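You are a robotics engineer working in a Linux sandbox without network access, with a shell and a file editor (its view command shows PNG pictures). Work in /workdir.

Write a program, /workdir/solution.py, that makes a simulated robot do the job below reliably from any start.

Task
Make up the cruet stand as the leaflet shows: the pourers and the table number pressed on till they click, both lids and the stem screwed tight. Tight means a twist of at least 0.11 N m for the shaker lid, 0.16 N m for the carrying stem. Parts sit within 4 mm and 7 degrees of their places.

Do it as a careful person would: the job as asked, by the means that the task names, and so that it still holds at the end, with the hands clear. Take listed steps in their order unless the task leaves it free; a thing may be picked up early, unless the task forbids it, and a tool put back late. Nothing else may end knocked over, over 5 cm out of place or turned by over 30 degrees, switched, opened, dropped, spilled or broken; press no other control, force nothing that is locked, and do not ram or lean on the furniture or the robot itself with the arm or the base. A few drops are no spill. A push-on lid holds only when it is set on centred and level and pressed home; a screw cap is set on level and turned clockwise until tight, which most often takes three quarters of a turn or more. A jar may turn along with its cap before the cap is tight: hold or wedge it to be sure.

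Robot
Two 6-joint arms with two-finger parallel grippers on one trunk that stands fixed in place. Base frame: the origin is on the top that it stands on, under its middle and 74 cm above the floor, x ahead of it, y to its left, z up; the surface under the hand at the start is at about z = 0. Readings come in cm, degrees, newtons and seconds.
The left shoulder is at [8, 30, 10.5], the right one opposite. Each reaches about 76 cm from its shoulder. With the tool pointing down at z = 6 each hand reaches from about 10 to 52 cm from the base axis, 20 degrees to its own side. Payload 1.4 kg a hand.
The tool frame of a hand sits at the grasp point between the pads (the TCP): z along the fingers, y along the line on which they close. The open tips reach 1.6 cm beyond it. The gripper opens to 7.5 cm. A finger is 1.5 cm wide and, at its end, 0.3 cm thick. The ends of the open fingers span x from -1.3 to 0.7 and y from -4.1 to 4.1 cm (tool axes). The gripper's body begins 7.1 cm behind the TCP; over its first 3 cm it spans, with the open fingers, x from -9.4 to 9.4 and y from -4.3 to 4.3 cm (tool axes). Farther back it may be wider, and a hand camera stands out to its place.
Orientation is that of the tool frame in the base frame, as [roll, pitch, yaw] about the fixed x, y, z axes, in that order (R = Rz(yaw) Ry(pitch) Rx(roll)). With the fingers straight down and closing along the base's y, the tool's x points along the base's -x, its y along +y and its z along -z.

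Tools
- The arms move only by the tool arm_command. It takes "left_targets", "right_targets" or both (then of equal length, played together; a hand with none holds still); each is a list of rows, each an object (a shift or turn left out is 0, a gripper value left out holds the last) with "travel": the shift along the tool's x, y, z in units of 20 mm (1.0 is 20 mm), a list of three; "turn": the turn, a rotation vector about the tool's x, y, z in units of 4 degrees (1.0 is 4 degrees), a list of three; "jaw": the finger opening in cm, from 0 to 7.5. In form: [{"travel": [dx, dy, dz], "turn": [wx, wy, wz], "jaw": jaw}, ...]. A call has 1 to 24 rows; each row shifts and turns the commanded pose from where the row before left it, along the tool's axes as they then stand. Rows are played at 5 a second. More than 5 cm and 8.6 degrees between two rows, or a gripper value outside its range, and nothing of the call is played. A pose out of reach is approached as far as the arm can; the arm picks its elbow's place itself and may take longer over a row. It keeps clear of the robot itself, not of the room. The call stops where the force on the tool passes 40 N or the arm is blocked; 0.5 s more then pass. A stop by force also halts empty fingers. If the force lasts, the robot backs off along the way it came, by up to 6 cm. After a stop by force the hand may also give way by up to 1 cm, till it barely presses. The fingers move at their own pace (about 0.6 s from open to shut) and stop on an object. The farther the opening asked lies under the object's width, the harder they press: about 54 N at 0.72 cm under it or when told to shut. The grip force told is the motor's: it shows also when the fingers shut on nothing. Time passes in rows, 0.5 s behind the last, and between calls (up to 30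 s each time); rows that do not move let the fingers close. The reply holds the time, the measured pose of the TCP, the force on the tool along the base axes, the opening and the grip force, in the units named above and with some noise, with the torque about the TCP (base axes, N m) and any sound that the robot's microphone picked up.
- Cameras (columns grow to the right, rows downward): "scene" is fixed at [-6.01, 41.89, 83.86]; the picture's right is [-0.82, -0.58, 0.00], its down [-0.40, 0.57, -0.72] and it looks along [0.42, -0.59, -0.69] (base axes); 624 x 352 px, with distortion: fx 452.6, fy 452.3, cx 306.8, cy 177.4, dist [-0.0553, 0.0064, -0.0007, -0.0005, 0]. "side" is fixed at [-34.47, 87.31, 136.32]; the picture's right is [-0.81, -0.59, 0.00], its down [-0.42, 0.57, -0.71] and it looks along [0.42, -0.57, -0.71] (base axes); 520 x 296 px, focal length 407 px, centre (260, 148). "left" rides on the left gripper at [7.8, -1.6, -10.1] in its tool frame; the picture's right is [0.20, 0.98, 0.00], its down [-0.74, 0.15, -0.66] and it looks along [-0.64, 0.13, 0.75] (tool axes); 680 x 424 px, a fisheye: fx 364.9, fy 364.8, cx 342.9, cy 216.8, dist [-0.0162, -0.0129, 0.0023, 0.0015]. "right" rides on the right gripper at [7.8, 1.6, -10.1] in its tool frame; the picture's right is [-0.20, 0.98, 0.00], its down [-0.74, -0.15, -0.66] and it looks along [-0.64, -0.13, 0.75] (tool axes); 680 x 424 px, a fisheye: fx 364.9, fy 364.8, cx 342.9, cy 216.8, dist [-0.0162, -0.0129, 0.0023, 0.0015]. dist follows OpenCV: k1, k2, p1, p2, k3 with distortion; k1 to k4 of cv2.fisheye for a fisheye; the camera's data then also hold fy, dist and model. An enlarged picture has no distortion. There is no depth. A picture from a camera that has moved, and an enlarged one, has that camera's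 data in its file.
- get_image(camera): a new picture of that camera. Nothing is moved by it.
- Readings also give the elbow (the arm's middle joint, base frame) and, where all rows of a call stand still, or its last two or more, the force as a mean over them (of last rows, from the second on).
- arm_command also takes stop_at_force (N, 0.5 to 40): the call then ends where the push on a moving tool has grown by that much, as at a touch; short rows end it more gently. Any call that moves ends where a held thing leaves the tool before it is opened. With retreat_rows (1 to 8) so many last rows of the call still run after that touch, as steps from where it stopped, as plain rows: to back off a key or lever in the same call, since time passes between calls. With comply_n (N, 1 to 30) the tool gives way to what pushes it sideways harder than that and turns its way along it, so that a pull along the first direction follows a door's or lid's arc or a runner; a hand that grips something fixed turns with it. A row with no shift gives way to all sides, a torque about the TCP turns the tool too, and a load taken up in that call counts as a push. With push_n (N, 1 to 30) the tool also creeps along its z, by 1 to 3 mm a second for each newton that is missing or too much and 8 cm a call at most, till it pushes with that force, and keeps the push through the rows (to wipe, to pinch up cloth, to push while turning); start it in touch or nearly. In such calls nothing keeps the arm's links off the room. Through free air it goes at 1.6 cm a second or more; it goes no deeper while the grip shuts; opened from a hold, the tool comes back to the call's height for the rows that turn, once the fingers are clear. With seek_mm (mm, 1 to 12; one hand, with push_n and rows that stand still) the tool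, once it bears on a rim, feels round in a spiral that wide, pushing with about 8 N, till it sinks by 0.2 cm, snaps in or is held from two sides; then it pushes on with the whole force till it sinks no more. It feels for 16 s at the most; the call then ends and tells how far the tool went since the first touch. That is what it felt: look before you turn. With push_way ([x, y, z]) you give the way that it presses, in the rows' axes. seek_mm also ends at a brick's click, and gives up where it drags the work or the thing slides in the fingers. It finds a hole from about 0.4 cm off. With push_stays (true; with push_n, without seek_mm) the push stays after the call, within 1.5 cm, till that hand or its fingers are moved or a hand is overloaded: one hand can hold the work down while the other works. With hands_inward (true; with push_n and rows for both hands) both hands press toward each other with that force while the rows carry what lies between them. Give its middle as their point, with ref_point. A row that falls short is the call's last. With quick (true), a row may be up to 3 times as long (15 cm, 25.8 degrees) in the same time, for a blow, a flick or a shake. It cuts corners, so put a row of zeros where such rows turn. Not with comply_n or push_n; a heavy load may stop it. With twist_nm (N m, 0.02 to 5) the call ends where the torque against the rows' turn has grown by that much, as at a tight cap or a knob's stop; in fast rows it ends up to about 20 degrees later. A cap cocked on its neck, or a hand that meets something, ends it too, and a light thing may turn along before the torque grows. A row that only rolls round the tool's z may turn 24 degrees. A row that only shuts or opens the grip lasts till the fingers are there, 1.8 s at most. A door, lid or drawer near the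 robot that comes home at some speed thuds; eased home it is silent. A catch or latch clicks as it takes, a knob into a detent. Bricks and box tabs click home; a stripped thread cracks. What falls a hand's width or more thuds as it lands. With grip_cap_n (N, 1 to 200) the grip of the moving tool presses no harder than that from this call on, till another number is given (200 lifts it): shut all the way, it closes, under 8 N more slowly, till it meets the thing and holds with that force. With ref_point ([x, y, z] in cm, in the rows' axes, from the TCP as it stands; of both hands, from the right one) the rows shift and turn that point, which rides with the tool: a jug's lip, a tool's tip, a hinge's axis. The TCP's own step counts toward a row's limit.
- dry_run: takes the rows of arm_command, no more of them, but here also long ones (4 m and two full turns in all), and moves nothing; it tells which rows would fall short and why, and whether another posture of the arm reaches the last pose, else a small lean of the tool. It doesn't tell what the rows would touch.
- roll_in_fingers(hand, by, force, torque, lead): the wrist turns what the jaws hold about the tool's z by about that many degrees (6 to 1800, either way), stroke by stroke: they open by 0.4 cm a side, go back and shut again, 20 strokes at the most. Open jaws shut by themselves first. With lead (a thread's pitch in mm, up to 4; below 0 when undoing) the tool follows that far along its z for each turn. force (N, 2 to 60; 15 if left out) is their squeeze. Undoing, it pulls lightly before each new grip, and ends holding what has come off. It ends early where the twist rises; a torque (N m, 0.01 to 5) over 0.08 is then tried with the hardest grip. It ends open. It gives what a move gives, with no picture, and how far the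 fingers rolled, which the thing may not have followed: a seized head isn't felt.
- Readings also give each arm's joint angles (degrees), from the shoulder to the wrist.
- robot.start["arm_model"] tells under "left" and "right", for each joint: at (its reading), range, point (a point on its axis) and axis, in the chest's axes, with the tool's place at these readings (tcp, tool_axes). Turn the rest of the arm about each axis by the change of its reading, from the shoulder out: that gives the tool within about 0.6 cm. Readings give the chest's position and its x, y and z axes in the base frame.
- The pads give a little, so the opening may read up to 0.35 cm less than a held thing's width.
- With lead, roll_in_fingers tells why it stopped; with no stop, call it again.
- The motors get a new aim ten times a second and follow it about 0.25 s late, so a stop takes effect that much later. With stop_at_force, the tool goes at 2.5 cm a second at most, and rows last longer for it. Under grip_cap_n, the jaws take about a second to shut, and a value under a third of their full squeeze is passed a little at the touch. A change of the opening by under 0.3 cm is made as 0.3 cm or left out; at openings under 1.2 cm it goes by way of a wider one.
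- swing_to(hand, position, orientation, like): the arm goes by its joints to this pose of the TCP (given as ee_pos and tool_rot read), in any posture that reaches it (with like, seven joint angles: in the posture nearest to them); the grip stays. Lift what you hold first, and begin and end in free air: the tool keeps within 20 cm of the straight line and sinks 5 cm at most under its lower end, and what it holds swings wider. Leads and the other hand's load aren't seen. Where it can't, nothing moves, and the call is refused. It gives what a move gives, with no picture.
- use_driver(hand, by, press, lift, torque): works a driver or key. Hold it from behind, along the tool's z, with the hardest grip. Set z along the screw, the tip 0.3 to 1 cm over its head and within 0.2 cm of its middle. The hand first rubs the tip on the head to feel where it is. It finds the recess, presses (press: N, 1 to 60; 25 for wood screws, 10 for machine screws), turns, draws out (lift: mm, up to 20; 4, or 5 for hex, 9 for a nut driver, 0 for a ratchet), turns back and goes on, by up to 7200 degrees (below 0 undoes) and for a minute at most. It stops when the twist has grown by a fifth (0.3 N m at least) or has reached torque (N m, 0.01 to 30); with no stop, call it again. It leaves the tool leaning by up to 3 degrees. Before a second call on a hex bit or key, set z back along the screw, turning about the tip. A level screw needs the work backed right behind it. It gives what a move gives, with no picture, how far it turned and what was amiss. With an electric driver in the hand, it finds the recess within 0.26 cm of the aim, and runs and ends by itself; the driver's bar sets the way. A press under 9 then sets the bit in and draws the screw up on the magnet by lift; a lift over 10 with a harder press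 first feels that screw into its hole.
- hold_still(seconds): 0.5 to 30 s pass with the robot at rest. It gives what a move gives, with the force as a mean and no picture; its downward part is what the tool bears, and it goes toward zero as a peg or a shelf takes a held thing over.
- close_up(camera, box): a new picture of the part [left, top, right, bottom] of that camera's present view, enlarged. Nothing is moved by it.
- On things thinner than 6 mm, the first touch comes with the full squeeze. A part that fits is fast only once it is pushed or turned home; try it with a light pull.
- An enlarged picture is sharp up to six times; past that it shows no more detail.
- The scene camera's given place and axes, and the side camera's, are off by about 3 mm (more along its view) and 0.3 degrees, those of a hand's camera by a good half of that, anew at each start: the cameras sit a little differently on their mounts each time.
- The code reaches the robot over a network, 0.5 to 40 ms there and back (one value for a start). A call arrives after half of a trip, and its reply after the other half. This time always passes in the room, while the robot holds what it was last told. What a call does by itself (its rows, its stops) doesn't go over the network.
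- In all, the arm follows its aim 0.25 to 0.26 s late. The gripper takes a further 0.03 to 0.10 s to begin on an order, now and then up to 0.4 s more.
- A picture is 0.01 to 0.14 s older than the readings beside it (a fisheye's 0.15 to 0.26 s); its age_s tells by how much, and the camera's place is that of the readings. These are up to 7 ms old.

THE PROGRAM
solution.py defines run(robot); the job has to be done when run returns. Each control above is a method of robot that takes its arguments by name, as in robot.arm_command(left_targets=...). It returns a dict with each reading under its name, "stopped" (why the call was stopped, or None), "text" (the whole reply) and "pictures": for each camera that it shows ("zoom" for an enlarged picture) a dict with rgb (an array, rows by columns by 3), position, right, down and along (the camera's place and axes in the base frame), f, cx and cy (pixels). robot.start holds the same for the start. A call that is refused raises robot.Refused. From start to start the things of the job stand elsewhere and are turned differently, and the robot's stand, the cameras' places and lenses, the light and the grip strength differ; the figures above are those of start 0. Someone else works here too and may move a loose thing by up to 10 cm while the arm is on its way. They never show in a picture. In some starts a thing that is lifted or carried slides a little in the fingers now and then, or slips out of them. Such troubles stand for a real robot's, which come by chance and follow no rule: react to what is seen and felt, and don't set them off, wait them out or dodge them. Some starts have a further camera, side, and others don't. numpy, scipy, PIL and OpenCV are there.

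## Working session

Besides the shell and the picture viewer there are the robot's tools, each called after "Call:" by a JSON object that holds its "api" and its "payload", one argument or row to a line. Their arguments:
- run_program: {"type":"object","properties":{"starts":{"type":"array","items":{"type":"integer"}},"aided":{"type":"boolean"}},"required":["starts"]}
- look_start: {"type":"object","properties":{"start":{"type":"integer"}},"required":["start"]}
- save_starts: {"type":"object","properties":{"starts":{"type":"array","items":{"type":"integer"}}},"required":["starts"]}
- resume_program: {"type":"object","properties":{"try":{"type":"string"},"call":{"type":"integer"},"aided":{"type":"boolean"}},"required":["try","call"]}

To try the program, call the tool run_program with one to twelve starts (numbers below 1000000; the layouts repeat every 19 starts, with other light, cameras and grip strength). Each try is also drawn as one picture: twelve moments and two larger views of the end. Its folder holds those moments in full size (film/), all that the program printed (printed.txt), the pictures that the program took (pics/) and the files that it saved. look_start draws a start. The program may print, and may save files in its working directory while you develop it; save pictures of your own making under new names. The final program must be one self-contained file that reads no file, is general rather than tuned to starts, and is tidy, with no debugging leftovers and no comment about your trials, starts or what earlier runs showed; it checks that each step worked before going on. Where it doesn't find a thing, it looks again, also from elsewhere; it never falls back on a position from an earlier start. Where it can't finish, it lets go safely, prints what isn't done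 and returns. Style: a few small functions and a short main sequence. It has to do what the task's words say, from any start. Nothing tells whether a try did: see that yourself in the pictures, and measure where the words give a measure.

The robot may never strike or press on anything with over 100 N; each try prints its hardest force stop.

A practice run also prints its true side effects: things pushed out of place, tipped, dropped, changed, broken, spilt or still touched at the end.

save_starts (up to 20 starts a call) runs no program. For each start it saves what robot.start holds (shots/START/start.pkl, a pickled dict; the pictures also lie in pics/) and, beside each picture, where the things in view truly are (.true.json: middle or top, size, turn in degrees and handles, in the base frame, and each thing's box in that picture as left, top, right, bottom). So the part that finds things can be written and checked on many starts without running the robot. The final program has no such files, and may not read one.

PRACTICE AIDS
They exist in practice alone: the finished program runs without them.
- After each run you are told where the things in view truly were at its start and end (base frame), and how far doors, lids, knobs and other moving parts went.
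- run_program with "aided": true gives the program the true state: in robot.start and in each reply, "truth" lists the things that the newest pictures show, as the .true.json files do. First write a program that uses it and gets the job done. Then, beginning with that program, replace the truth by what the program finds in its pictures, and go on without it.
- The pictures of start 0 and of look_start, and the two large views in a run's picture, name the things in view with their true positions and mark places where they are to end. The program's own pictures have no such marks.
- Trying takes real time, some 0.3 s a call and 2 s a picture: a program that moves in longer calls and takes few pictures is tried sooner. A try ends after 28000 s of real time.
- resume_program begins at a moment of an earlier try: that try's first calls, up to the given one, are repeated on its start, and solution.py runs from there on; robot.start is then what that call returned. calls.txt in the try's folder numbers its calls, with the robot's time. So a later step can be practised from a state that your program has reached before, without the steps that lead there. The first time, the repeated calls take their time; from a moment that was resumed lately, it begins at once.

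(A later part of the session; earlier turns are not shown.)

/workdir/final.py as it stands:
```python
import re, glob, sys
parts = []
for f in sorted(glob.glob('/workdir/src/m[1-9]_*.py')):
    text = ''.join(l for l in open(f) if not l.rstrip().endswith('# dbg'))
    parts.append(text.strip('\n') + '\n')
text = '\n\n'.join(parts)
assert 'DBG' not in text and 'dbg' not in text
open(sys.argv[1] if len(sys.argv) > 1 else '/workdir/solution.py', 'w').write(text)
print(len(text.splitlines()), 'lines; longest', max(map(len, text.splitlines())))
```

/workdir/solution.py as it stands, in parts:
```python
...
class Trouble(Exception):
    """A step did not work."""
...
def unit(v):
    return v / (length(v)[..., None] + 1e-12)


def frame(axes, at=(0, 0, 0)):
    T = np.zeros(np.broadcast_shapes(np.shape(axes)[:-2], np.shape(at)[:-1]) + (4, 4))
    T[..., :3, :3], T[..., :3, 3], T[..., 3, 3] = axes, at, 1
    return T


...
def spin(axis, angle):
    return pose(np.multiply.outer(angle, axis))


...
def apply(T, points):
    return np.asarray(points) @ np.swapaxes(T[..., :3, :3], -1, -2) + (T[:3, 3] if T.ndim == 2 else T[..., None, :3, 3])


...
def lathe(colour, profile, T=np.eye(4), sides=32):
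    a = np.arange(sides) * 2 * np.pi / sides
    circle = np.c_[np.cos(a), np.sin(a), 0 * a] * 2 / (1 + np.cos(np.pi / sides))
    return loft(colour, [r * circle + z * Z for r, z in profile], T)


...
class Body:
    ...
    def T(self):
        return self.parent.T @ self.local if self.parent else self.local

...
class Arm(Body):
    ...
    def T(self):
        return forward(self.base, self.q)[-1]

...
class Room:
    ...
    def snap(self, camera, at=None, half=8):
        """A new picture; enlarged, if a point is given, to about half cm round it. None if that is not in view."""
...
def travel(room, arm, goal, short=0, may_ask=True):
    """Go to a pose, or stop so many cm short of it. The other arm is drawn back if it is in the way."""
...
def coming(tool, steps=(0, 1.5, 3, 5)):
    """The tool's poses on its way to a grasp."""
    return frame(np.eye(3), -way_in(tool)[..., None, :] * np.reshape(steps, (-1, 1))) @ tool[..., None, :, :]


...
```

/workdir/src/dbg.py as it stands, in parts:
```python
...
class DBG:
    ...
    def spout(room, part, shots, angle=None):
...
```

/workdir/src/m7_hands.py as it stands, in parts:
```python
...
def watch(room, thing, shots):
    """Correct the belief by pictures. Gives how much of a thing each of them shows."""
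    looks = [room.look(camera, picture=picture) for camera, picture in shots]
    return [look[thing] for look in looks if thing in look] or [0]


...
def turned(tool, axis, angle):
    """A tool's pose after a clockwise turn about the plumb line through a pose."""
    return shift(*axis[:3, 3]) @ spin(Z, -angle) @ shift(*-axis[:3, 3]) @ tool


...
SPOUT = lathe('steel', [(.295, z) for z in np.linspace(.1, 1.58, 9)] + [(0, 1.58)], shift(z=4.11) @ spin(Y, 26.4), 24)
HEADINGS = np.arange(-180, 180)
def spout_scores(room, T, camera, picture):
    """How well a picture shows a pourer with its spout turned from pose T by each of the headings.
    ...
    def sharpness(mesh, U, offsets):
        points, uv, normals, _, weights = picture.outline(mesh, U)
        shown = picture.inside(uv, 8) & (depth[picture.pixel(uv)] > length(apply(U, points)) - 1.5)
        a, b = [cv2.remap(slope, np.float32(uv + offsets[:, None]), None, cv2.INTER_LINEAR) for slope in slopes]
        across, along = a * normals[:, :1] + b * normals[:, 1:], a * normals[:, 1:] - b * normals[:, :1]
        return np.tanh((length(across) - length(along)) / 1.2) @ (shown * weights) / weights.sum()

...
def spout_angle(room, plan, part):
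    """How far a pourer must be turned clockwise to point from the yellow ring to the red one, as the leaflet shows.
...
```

View /workdir/tmp/leaf_check.png

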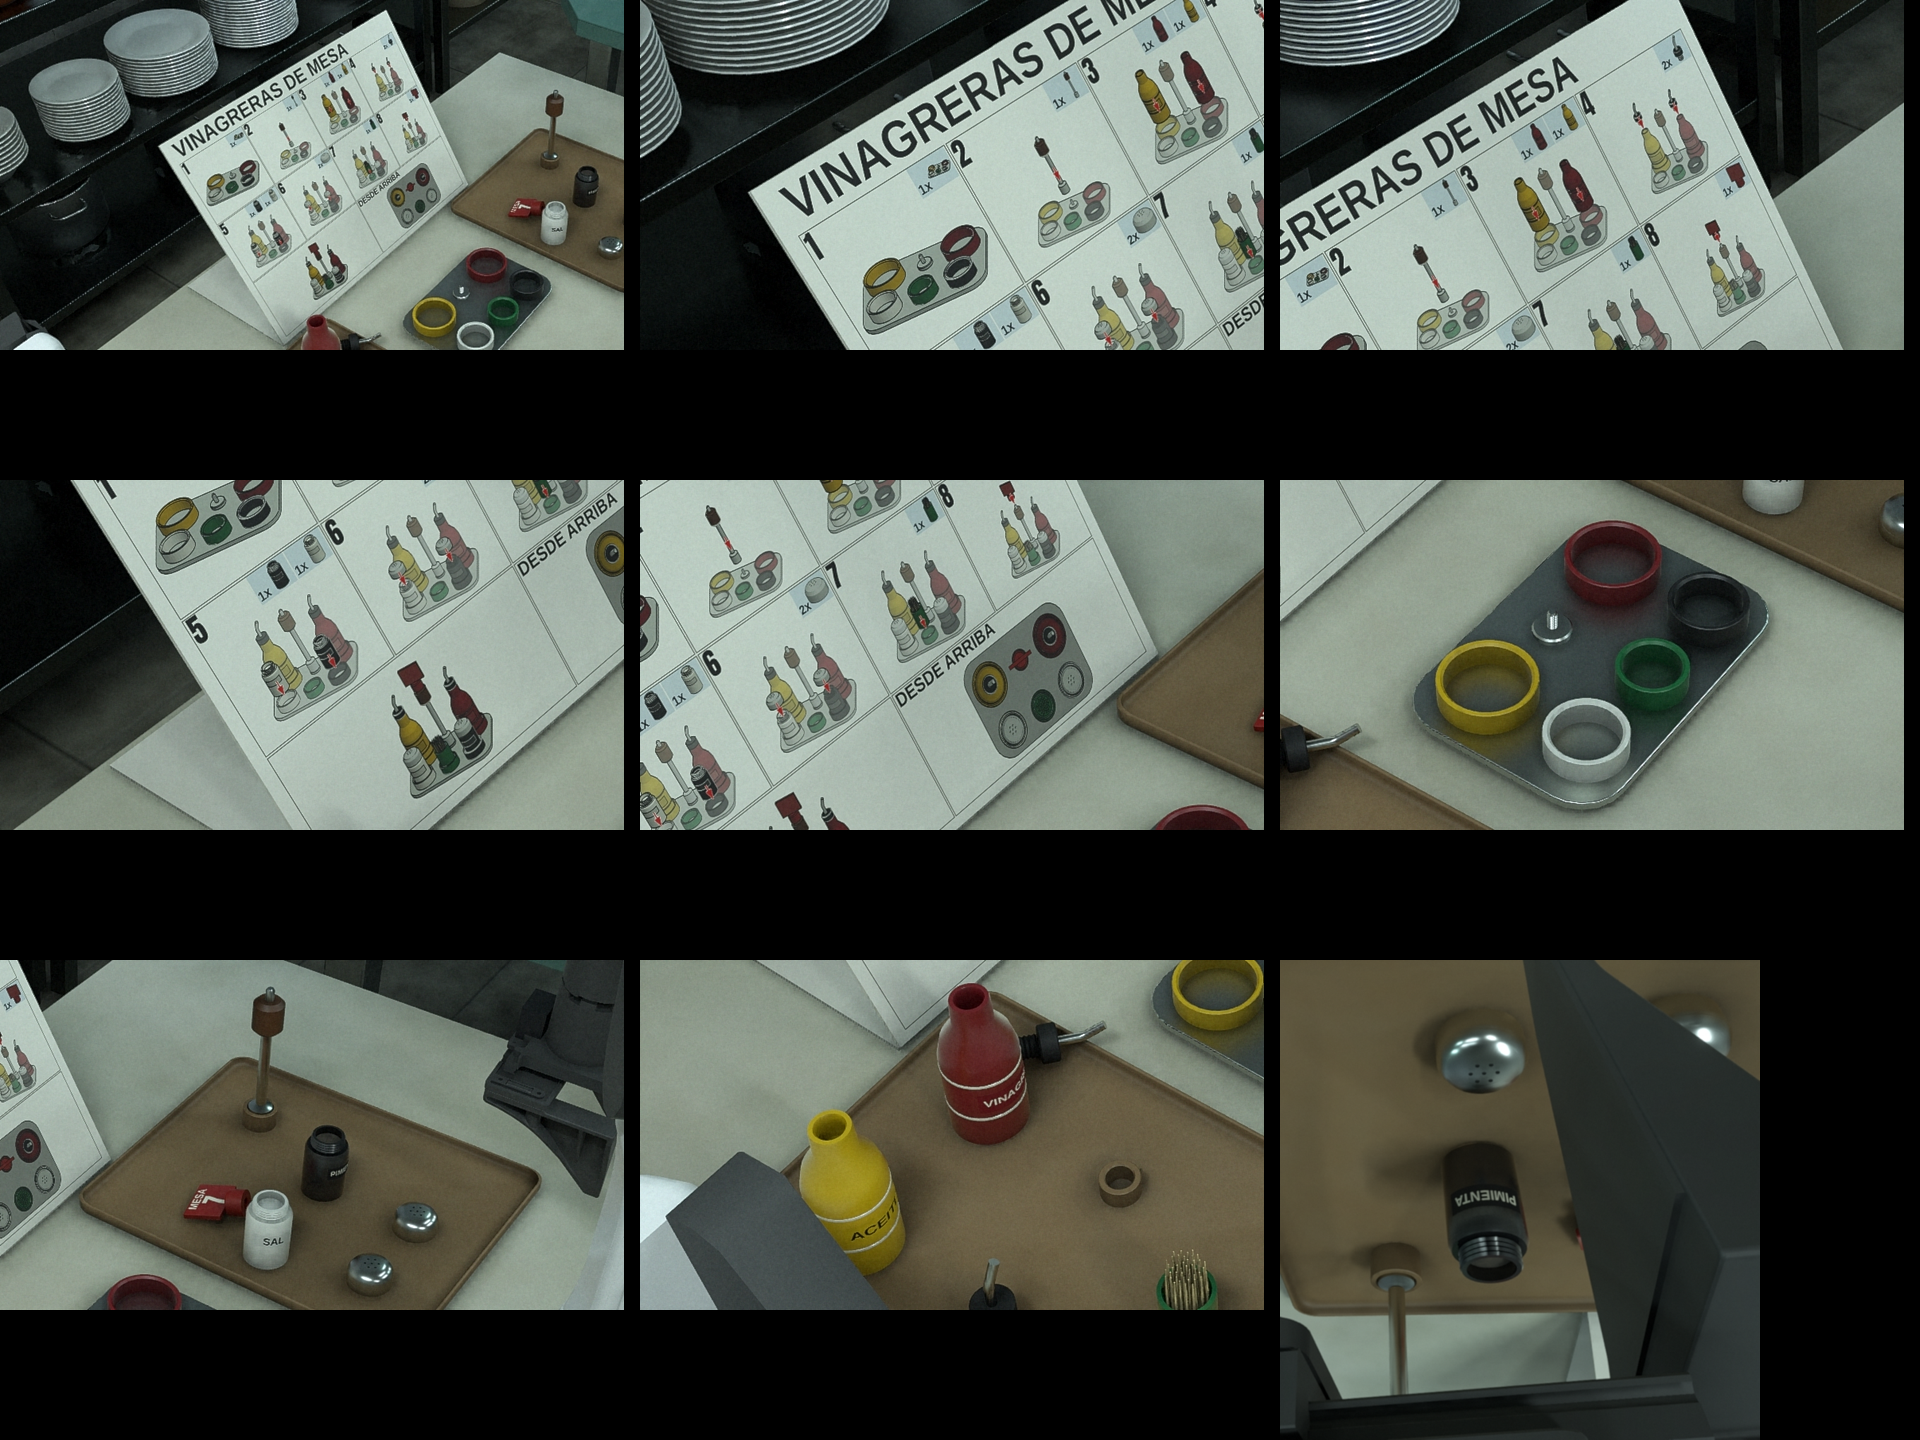

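```bash
cd /workdir; python3 final.py tmp/final_try.py; awk 'length>120 {print FILENAME": "FNR": "length}' tmp/final_try.py; diff dev/final_v11.py tmp/final_try.py
```

```text
1777 lines; longest 122
tmp/final_try.py: 1558: 122
16c16
< from scipy.ndimage import maximum_filter
---
> from scipy.ndimage import gaussian_filter1d, maximum_filter
1418a1419,1427
> def call_helper(room, plan, tool, point):
>     """Have the other hand watch a point, out of the way of a tool that works there."""
>     helper = room.other(plan.arm)
>     busy = [shift(z=1) @ tool, *turned(tool, shift(*point), np.linspace(0, plan.sweep, 4))]
>     with suppress(Trouble):
>         travel(room, helper, viewpoint(room, helper, point, busy), may_ask=False)
>     room.look(helper.camera)
> 
> 
1421c1430
<     arm, helper, seat = plan.arm, room.other(plan.arm), plan.seat
---
>     arm, seat = plan.arm, plan.seat
1430,1433c1439
<     busy = [aim(1), *turned(aim(0), mouth, np.linspace(0, plan.sweep, 4))]
<     with suppress(Trouble):
<         travel(room, helper, viewpoint(room, helper, mouth[:3, 3] + Z, busy), may_ask=False)
<     room.look(helper.camera)
---
>     call_helper(room, plan, aim(0), mouth[:3, 3] + Z)
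1502c1508
<     stopped = arm.line(turned(arm.T, part.T, angle), turn=angle / 18, pivot=part.T, press=10, twist_nm=.3)
---
>     stopped = arm.line(turned(arm.T, part.T, angle), turn=max(abs(angle) / 18, 1), pivot=part.T, press=10, twist_nm=.3)
1549a1556,1637
> # ---------------------------------------------------------------- aiming the spouts
> 
> COLLAR = lathe('black', [(0, 1.3), (1.15, 1.3), *[(1.25, z) for z in np.linspace(1.4, 2.41, 6)], (1.15, 2.51), (0, 2.51)],
>                sides=48)
> SPOUT = lathe('steel', [(.295, z) for z in np.linspace(.1, 1.58, 9)] + [(0, 1.58)], shift(z=4.11) @ spin(Y, 26.4), 24)
> HEADINGS = np.arange(-180, 180)
> 
> 
> def spout_scores(room, T, camera, picture):
>     """How well a picture shows a pourer with its spout turned from pose T by each of the headings.
>     Its collar tells just where it stands."""
>     _, placed, others, balls = room.stage(camera, picture)
>     T, depth = inv(room.view(camera, picture)) @ T, picture.render(placed + others, balls)[0]
>     slopes = np.gradient(cv2.GaussianBlur(np.sqrt(picture.rgb + 12), (0, 0), 1.2), axis=(1, 0))
> 
>     def sharpness(mesh, U, offsets):
>         points, uv, normals, _, weights = picture.outline(mesh, U)
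>         shown = picture.inside(uv, 8) & (depth[picture.pixel(uv)] > length(apply(U, points)) - 1.5)
>         a, b = [cv2.remap(slope, np.float32(uv + offsets[:, None]), None, cv2.INTER_LINEAR) for slope in slopes]
>         across, along = a * normals[:, :1] + b * normals[:, 1:], a * normals[:, 1:] - b * normals[:, :1]
>         return np.tanh((length(across) - length(along)) / 1.2) @ (shown * weights) / weights.sum()
> 
>     best = np.zeros((1, 2))
>     for reach in .35 * picture.focal[0] / length(T[:3, 3]), 1:
>         offsets = best + np.array(list(itertools.product(np.linspace(-reach, reach, 41), repeat=2)))
>         found = sharpness(COLLAR, T, offsets)
>         best = offsets[[found.argmax()]]
>     return max(found.max(), 0) * np.concatenate([sharpness(SPOUT, T @ spin(Z, turn), best) for turn in HEADINGS])
> 
> 
> def spout_angle(room, plan, part):
>     """How far a pourer must be turned clockwise to point from the yellow ring to the red one, as the leaflet shows.
>     While that is unclear, the hand looks from elsewhere too."""
>     stand, scores = plan.seat.on.parent, 0
>     for turn in 0, plan.sweep, plan.sweep / 2:
>         travel(room, plan.arm, coming(turned(plan.place, part.T, turn), [5])[0])
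>         top = apply(part.T, 3.5 * Z)
>         shots = [(camera, picture) for camera in room.cameras if (picture := room.snap(camera, top, 5))]
>         watch(room, part, shots)
>         upright = unit(stand.T[:3, 2] + Z)
>         way = unit(np.cross(stand.T[:3, 0], upright))
>         wanted = frame(np.c_[way, np.cross(upright, way), upright], apply(part.T, 2 * Z) - 2 * upright)
>         scores += sum((spout_scores(room, wanted, *shot) for shot in shots), 0. * HEADINGS)
>         smooth = gaussian_filter1d(scores, 1.5, mode='wrap')
>         best, rival = smooth.max(), np.roll(smooth, -smooth.argmax())[13:-12].max()
>         if best > rival / .7 + .02:
>             break
>     if best < .15:
>         raise Trouble(f'the spout of the {part.name} does not show')
>     return HEADINGS[smooth.argmax()]
> 
> 
> def swivel(room, plan, part, angle):
>     """Turn a part clockwise by an angle, in as many strokes as that takes."""
>     count = int(abs(angle) / plan.sweep) + 1
>     plan = plan._replace(place=turned(plan.place, part.T, max(-angle / count, 0)))
>     close_on(room, plan, part, plan.place)
>     try:
>         for k in range(count):
>             if k:
>                 regrip(room, plan, part)
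>             stroke(plan, part, angle / count)
>     finally:
>         if plan.arm.shut:
>             let_go(plan.arm, part)
>         plan.seat.on.loosen(0, (.12, .12, 0))
> 
> 
> def ready_to_turn(room, part, seat):
>     """Bring one hand over a part that is on its seat, and the other to watch. Gives the plan for turning it."""
>     seat = seat._replace(press=10, twist=1)
>     ways = holds(room, room.things, part, seat)
>     plan = carry(room, ways, ways, seat)
>     if not plan.sweep:
>         raise Trouble(f'no way to turn the {part.name}')
>     plan.arm.grip(opening(part))
>     travel(room, plan.arm, coming(plan.place, [5])[0])
>     room.look(plan.arm.camera)
>     call_helper(room, plan, plan.place, apply(part.T, 4 * Z))
>     return plan
> 
> 
1639a1728,1744
> def aim_spout(room, part, seat):
>     """Turn a pourer that has clicked till its spout points the right way. Gives the reason if it can't be done."""
>     plan, reason = None, 'its spout points the wrong way'
>     for _ in range(8):
>         try:
>             plan = plan or ready_to_turn(room, part, seat)
>             angle = spout_angle(room, plan, part)
>             if abs(angle) < 2.5:
>                 return None
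>             swivel(room, plan, part, angle)
>         except (Trouble, room.robot.Refused) as trouble:
>             plan, reason = None, str(trouble)
>             for arm in room.arms:
>                 arm.mishaps.append(arm.T)
>     return reason
> 
> 
1659c1764
<             reason = mount(room, part, seat)
---
>             reason = mount(room, part, seat) or part.shape is POURER and aim_spout(room, part, seat)
```

```bash
cd /workdir; python3 - <<'EOF'
p='src/m7_hands.py'; s=open(p).read()
a=s.index("COLLAR = lathe"); b=s.index("SPOUT = lathe")
s=s[:a]+'''COLLAR = lathe('black', [(0, 1.3), (1.15, 1.3), *[(1.25, z) for z in np.linspace(1.4, 2.41, 6)], (1.15, 2.51),
                         (0, 2.51)], sides=48)
'''+s[b:]
s=s.replace('''    return max(found.max(), 0) * np.concatenate([sharpness(SPOUT, T @ spin(Z, turn), best) for turn in HEADINGS])
''','''    scores = np.concatenate([sharpness(SPOUT, T @ spin(Z, turn), best) for turn in HEADINGS])
    return max(found.max(), 0) * gaussian_filter1d(scores, 1.5, mode='wrap')


def as_in_leaflet(part, stand):
    """A pourer's pose where it is now, but upright and with its spout pointing from the yellow ring to the red one."""
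    upright = unit(stand.T[:3, 2] + Z)
    way = unit(np.cross(stand.T[:3, 0], upright))
    return frame(np.c_[way, np.cross(upright, way), upright], apply(part.T, 2 * Z) - 2 * upright)
''')
a=s.index("def spout_angle"); b=s.index("def swivel")
s=s[:a]+'''def spout_angle(room, plan, part):
    """How far a pourer must be turned clockwise. While that is unclear, the hand looks from elsewhere too."""
    scores = np.zeros(len(HEADINGS))
    for turn in 0, plan.sweep, plan.sweep / 2:
        travel(room, plan.arm, coming(turned(plan.place, part.T, turn), [5])[0])
        shots = [(camera, picture) for camera in room.cameras if (picture := room.snap(camera, apply(part.T, 3.5 * Z), 5))]
        watch(room, part, shots)
        scores += sum(spout_scores(room, as_in_leaflet(part, plan.seat.on.parent), *shot) for shot in shots)
        rival = np.roll(scores, -scores.argmax())[13:-12].max()
        DBG.spout(room, part, shots, (HEADINGS[scores.argmax()], scores.max(), rival))  # dbg
        if scores.max() > rival / .7 + .02:
            break
    if scores.max() < .15:
        raise Trouble(f'the spout of the {part.name} does not show')
    return HEADINGS[scores.argmax()]


'''+s[b:]
s=s.replace('''        shots = [(camera, picture) for camera in room.cameras if (picture := room.snap(camera, apply(part.T, 3.5 * Z), 5))]
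''','''        top = apply(part.T, 3.5 * Z)
        shots = [(camera, picture) for camera in room.cameras if (picture := room.snap(camera, top, 5))]
''')
open(p,'w').write(s)
EOF
sed -i 's/smooth = gaussian_filter1d(sum(each), 1.5, mode=.wrap.)/smooth = sum(each)/' tmp/spout19.py
python3 tmp/spout19.py '031*' | tail -5
python3 final.py; python3 tmp/lint.py solution.py | grep -v "undefined top\|\[\]"; python3 -c "import solution"; cp solution.py dev/final_v12.py; rm -rf dev/src_v12; cp -r src dev/src_v12; md5sum solution.py
```

```text
031_start193 362 first pourer -2.0 err -1.0 0.94 0.70 False 0.7 s
031_start206 375 first pourer 0.0 err 5.0 1.04 0.86 False 0.7 s
27 25 0.0 1.131370849898476 2.0
1780 lines; longest 120
unused top ['run']
unread attrs set()
ddb8082d0b04840fe4ed8ce89262aa6b  solution.py
```

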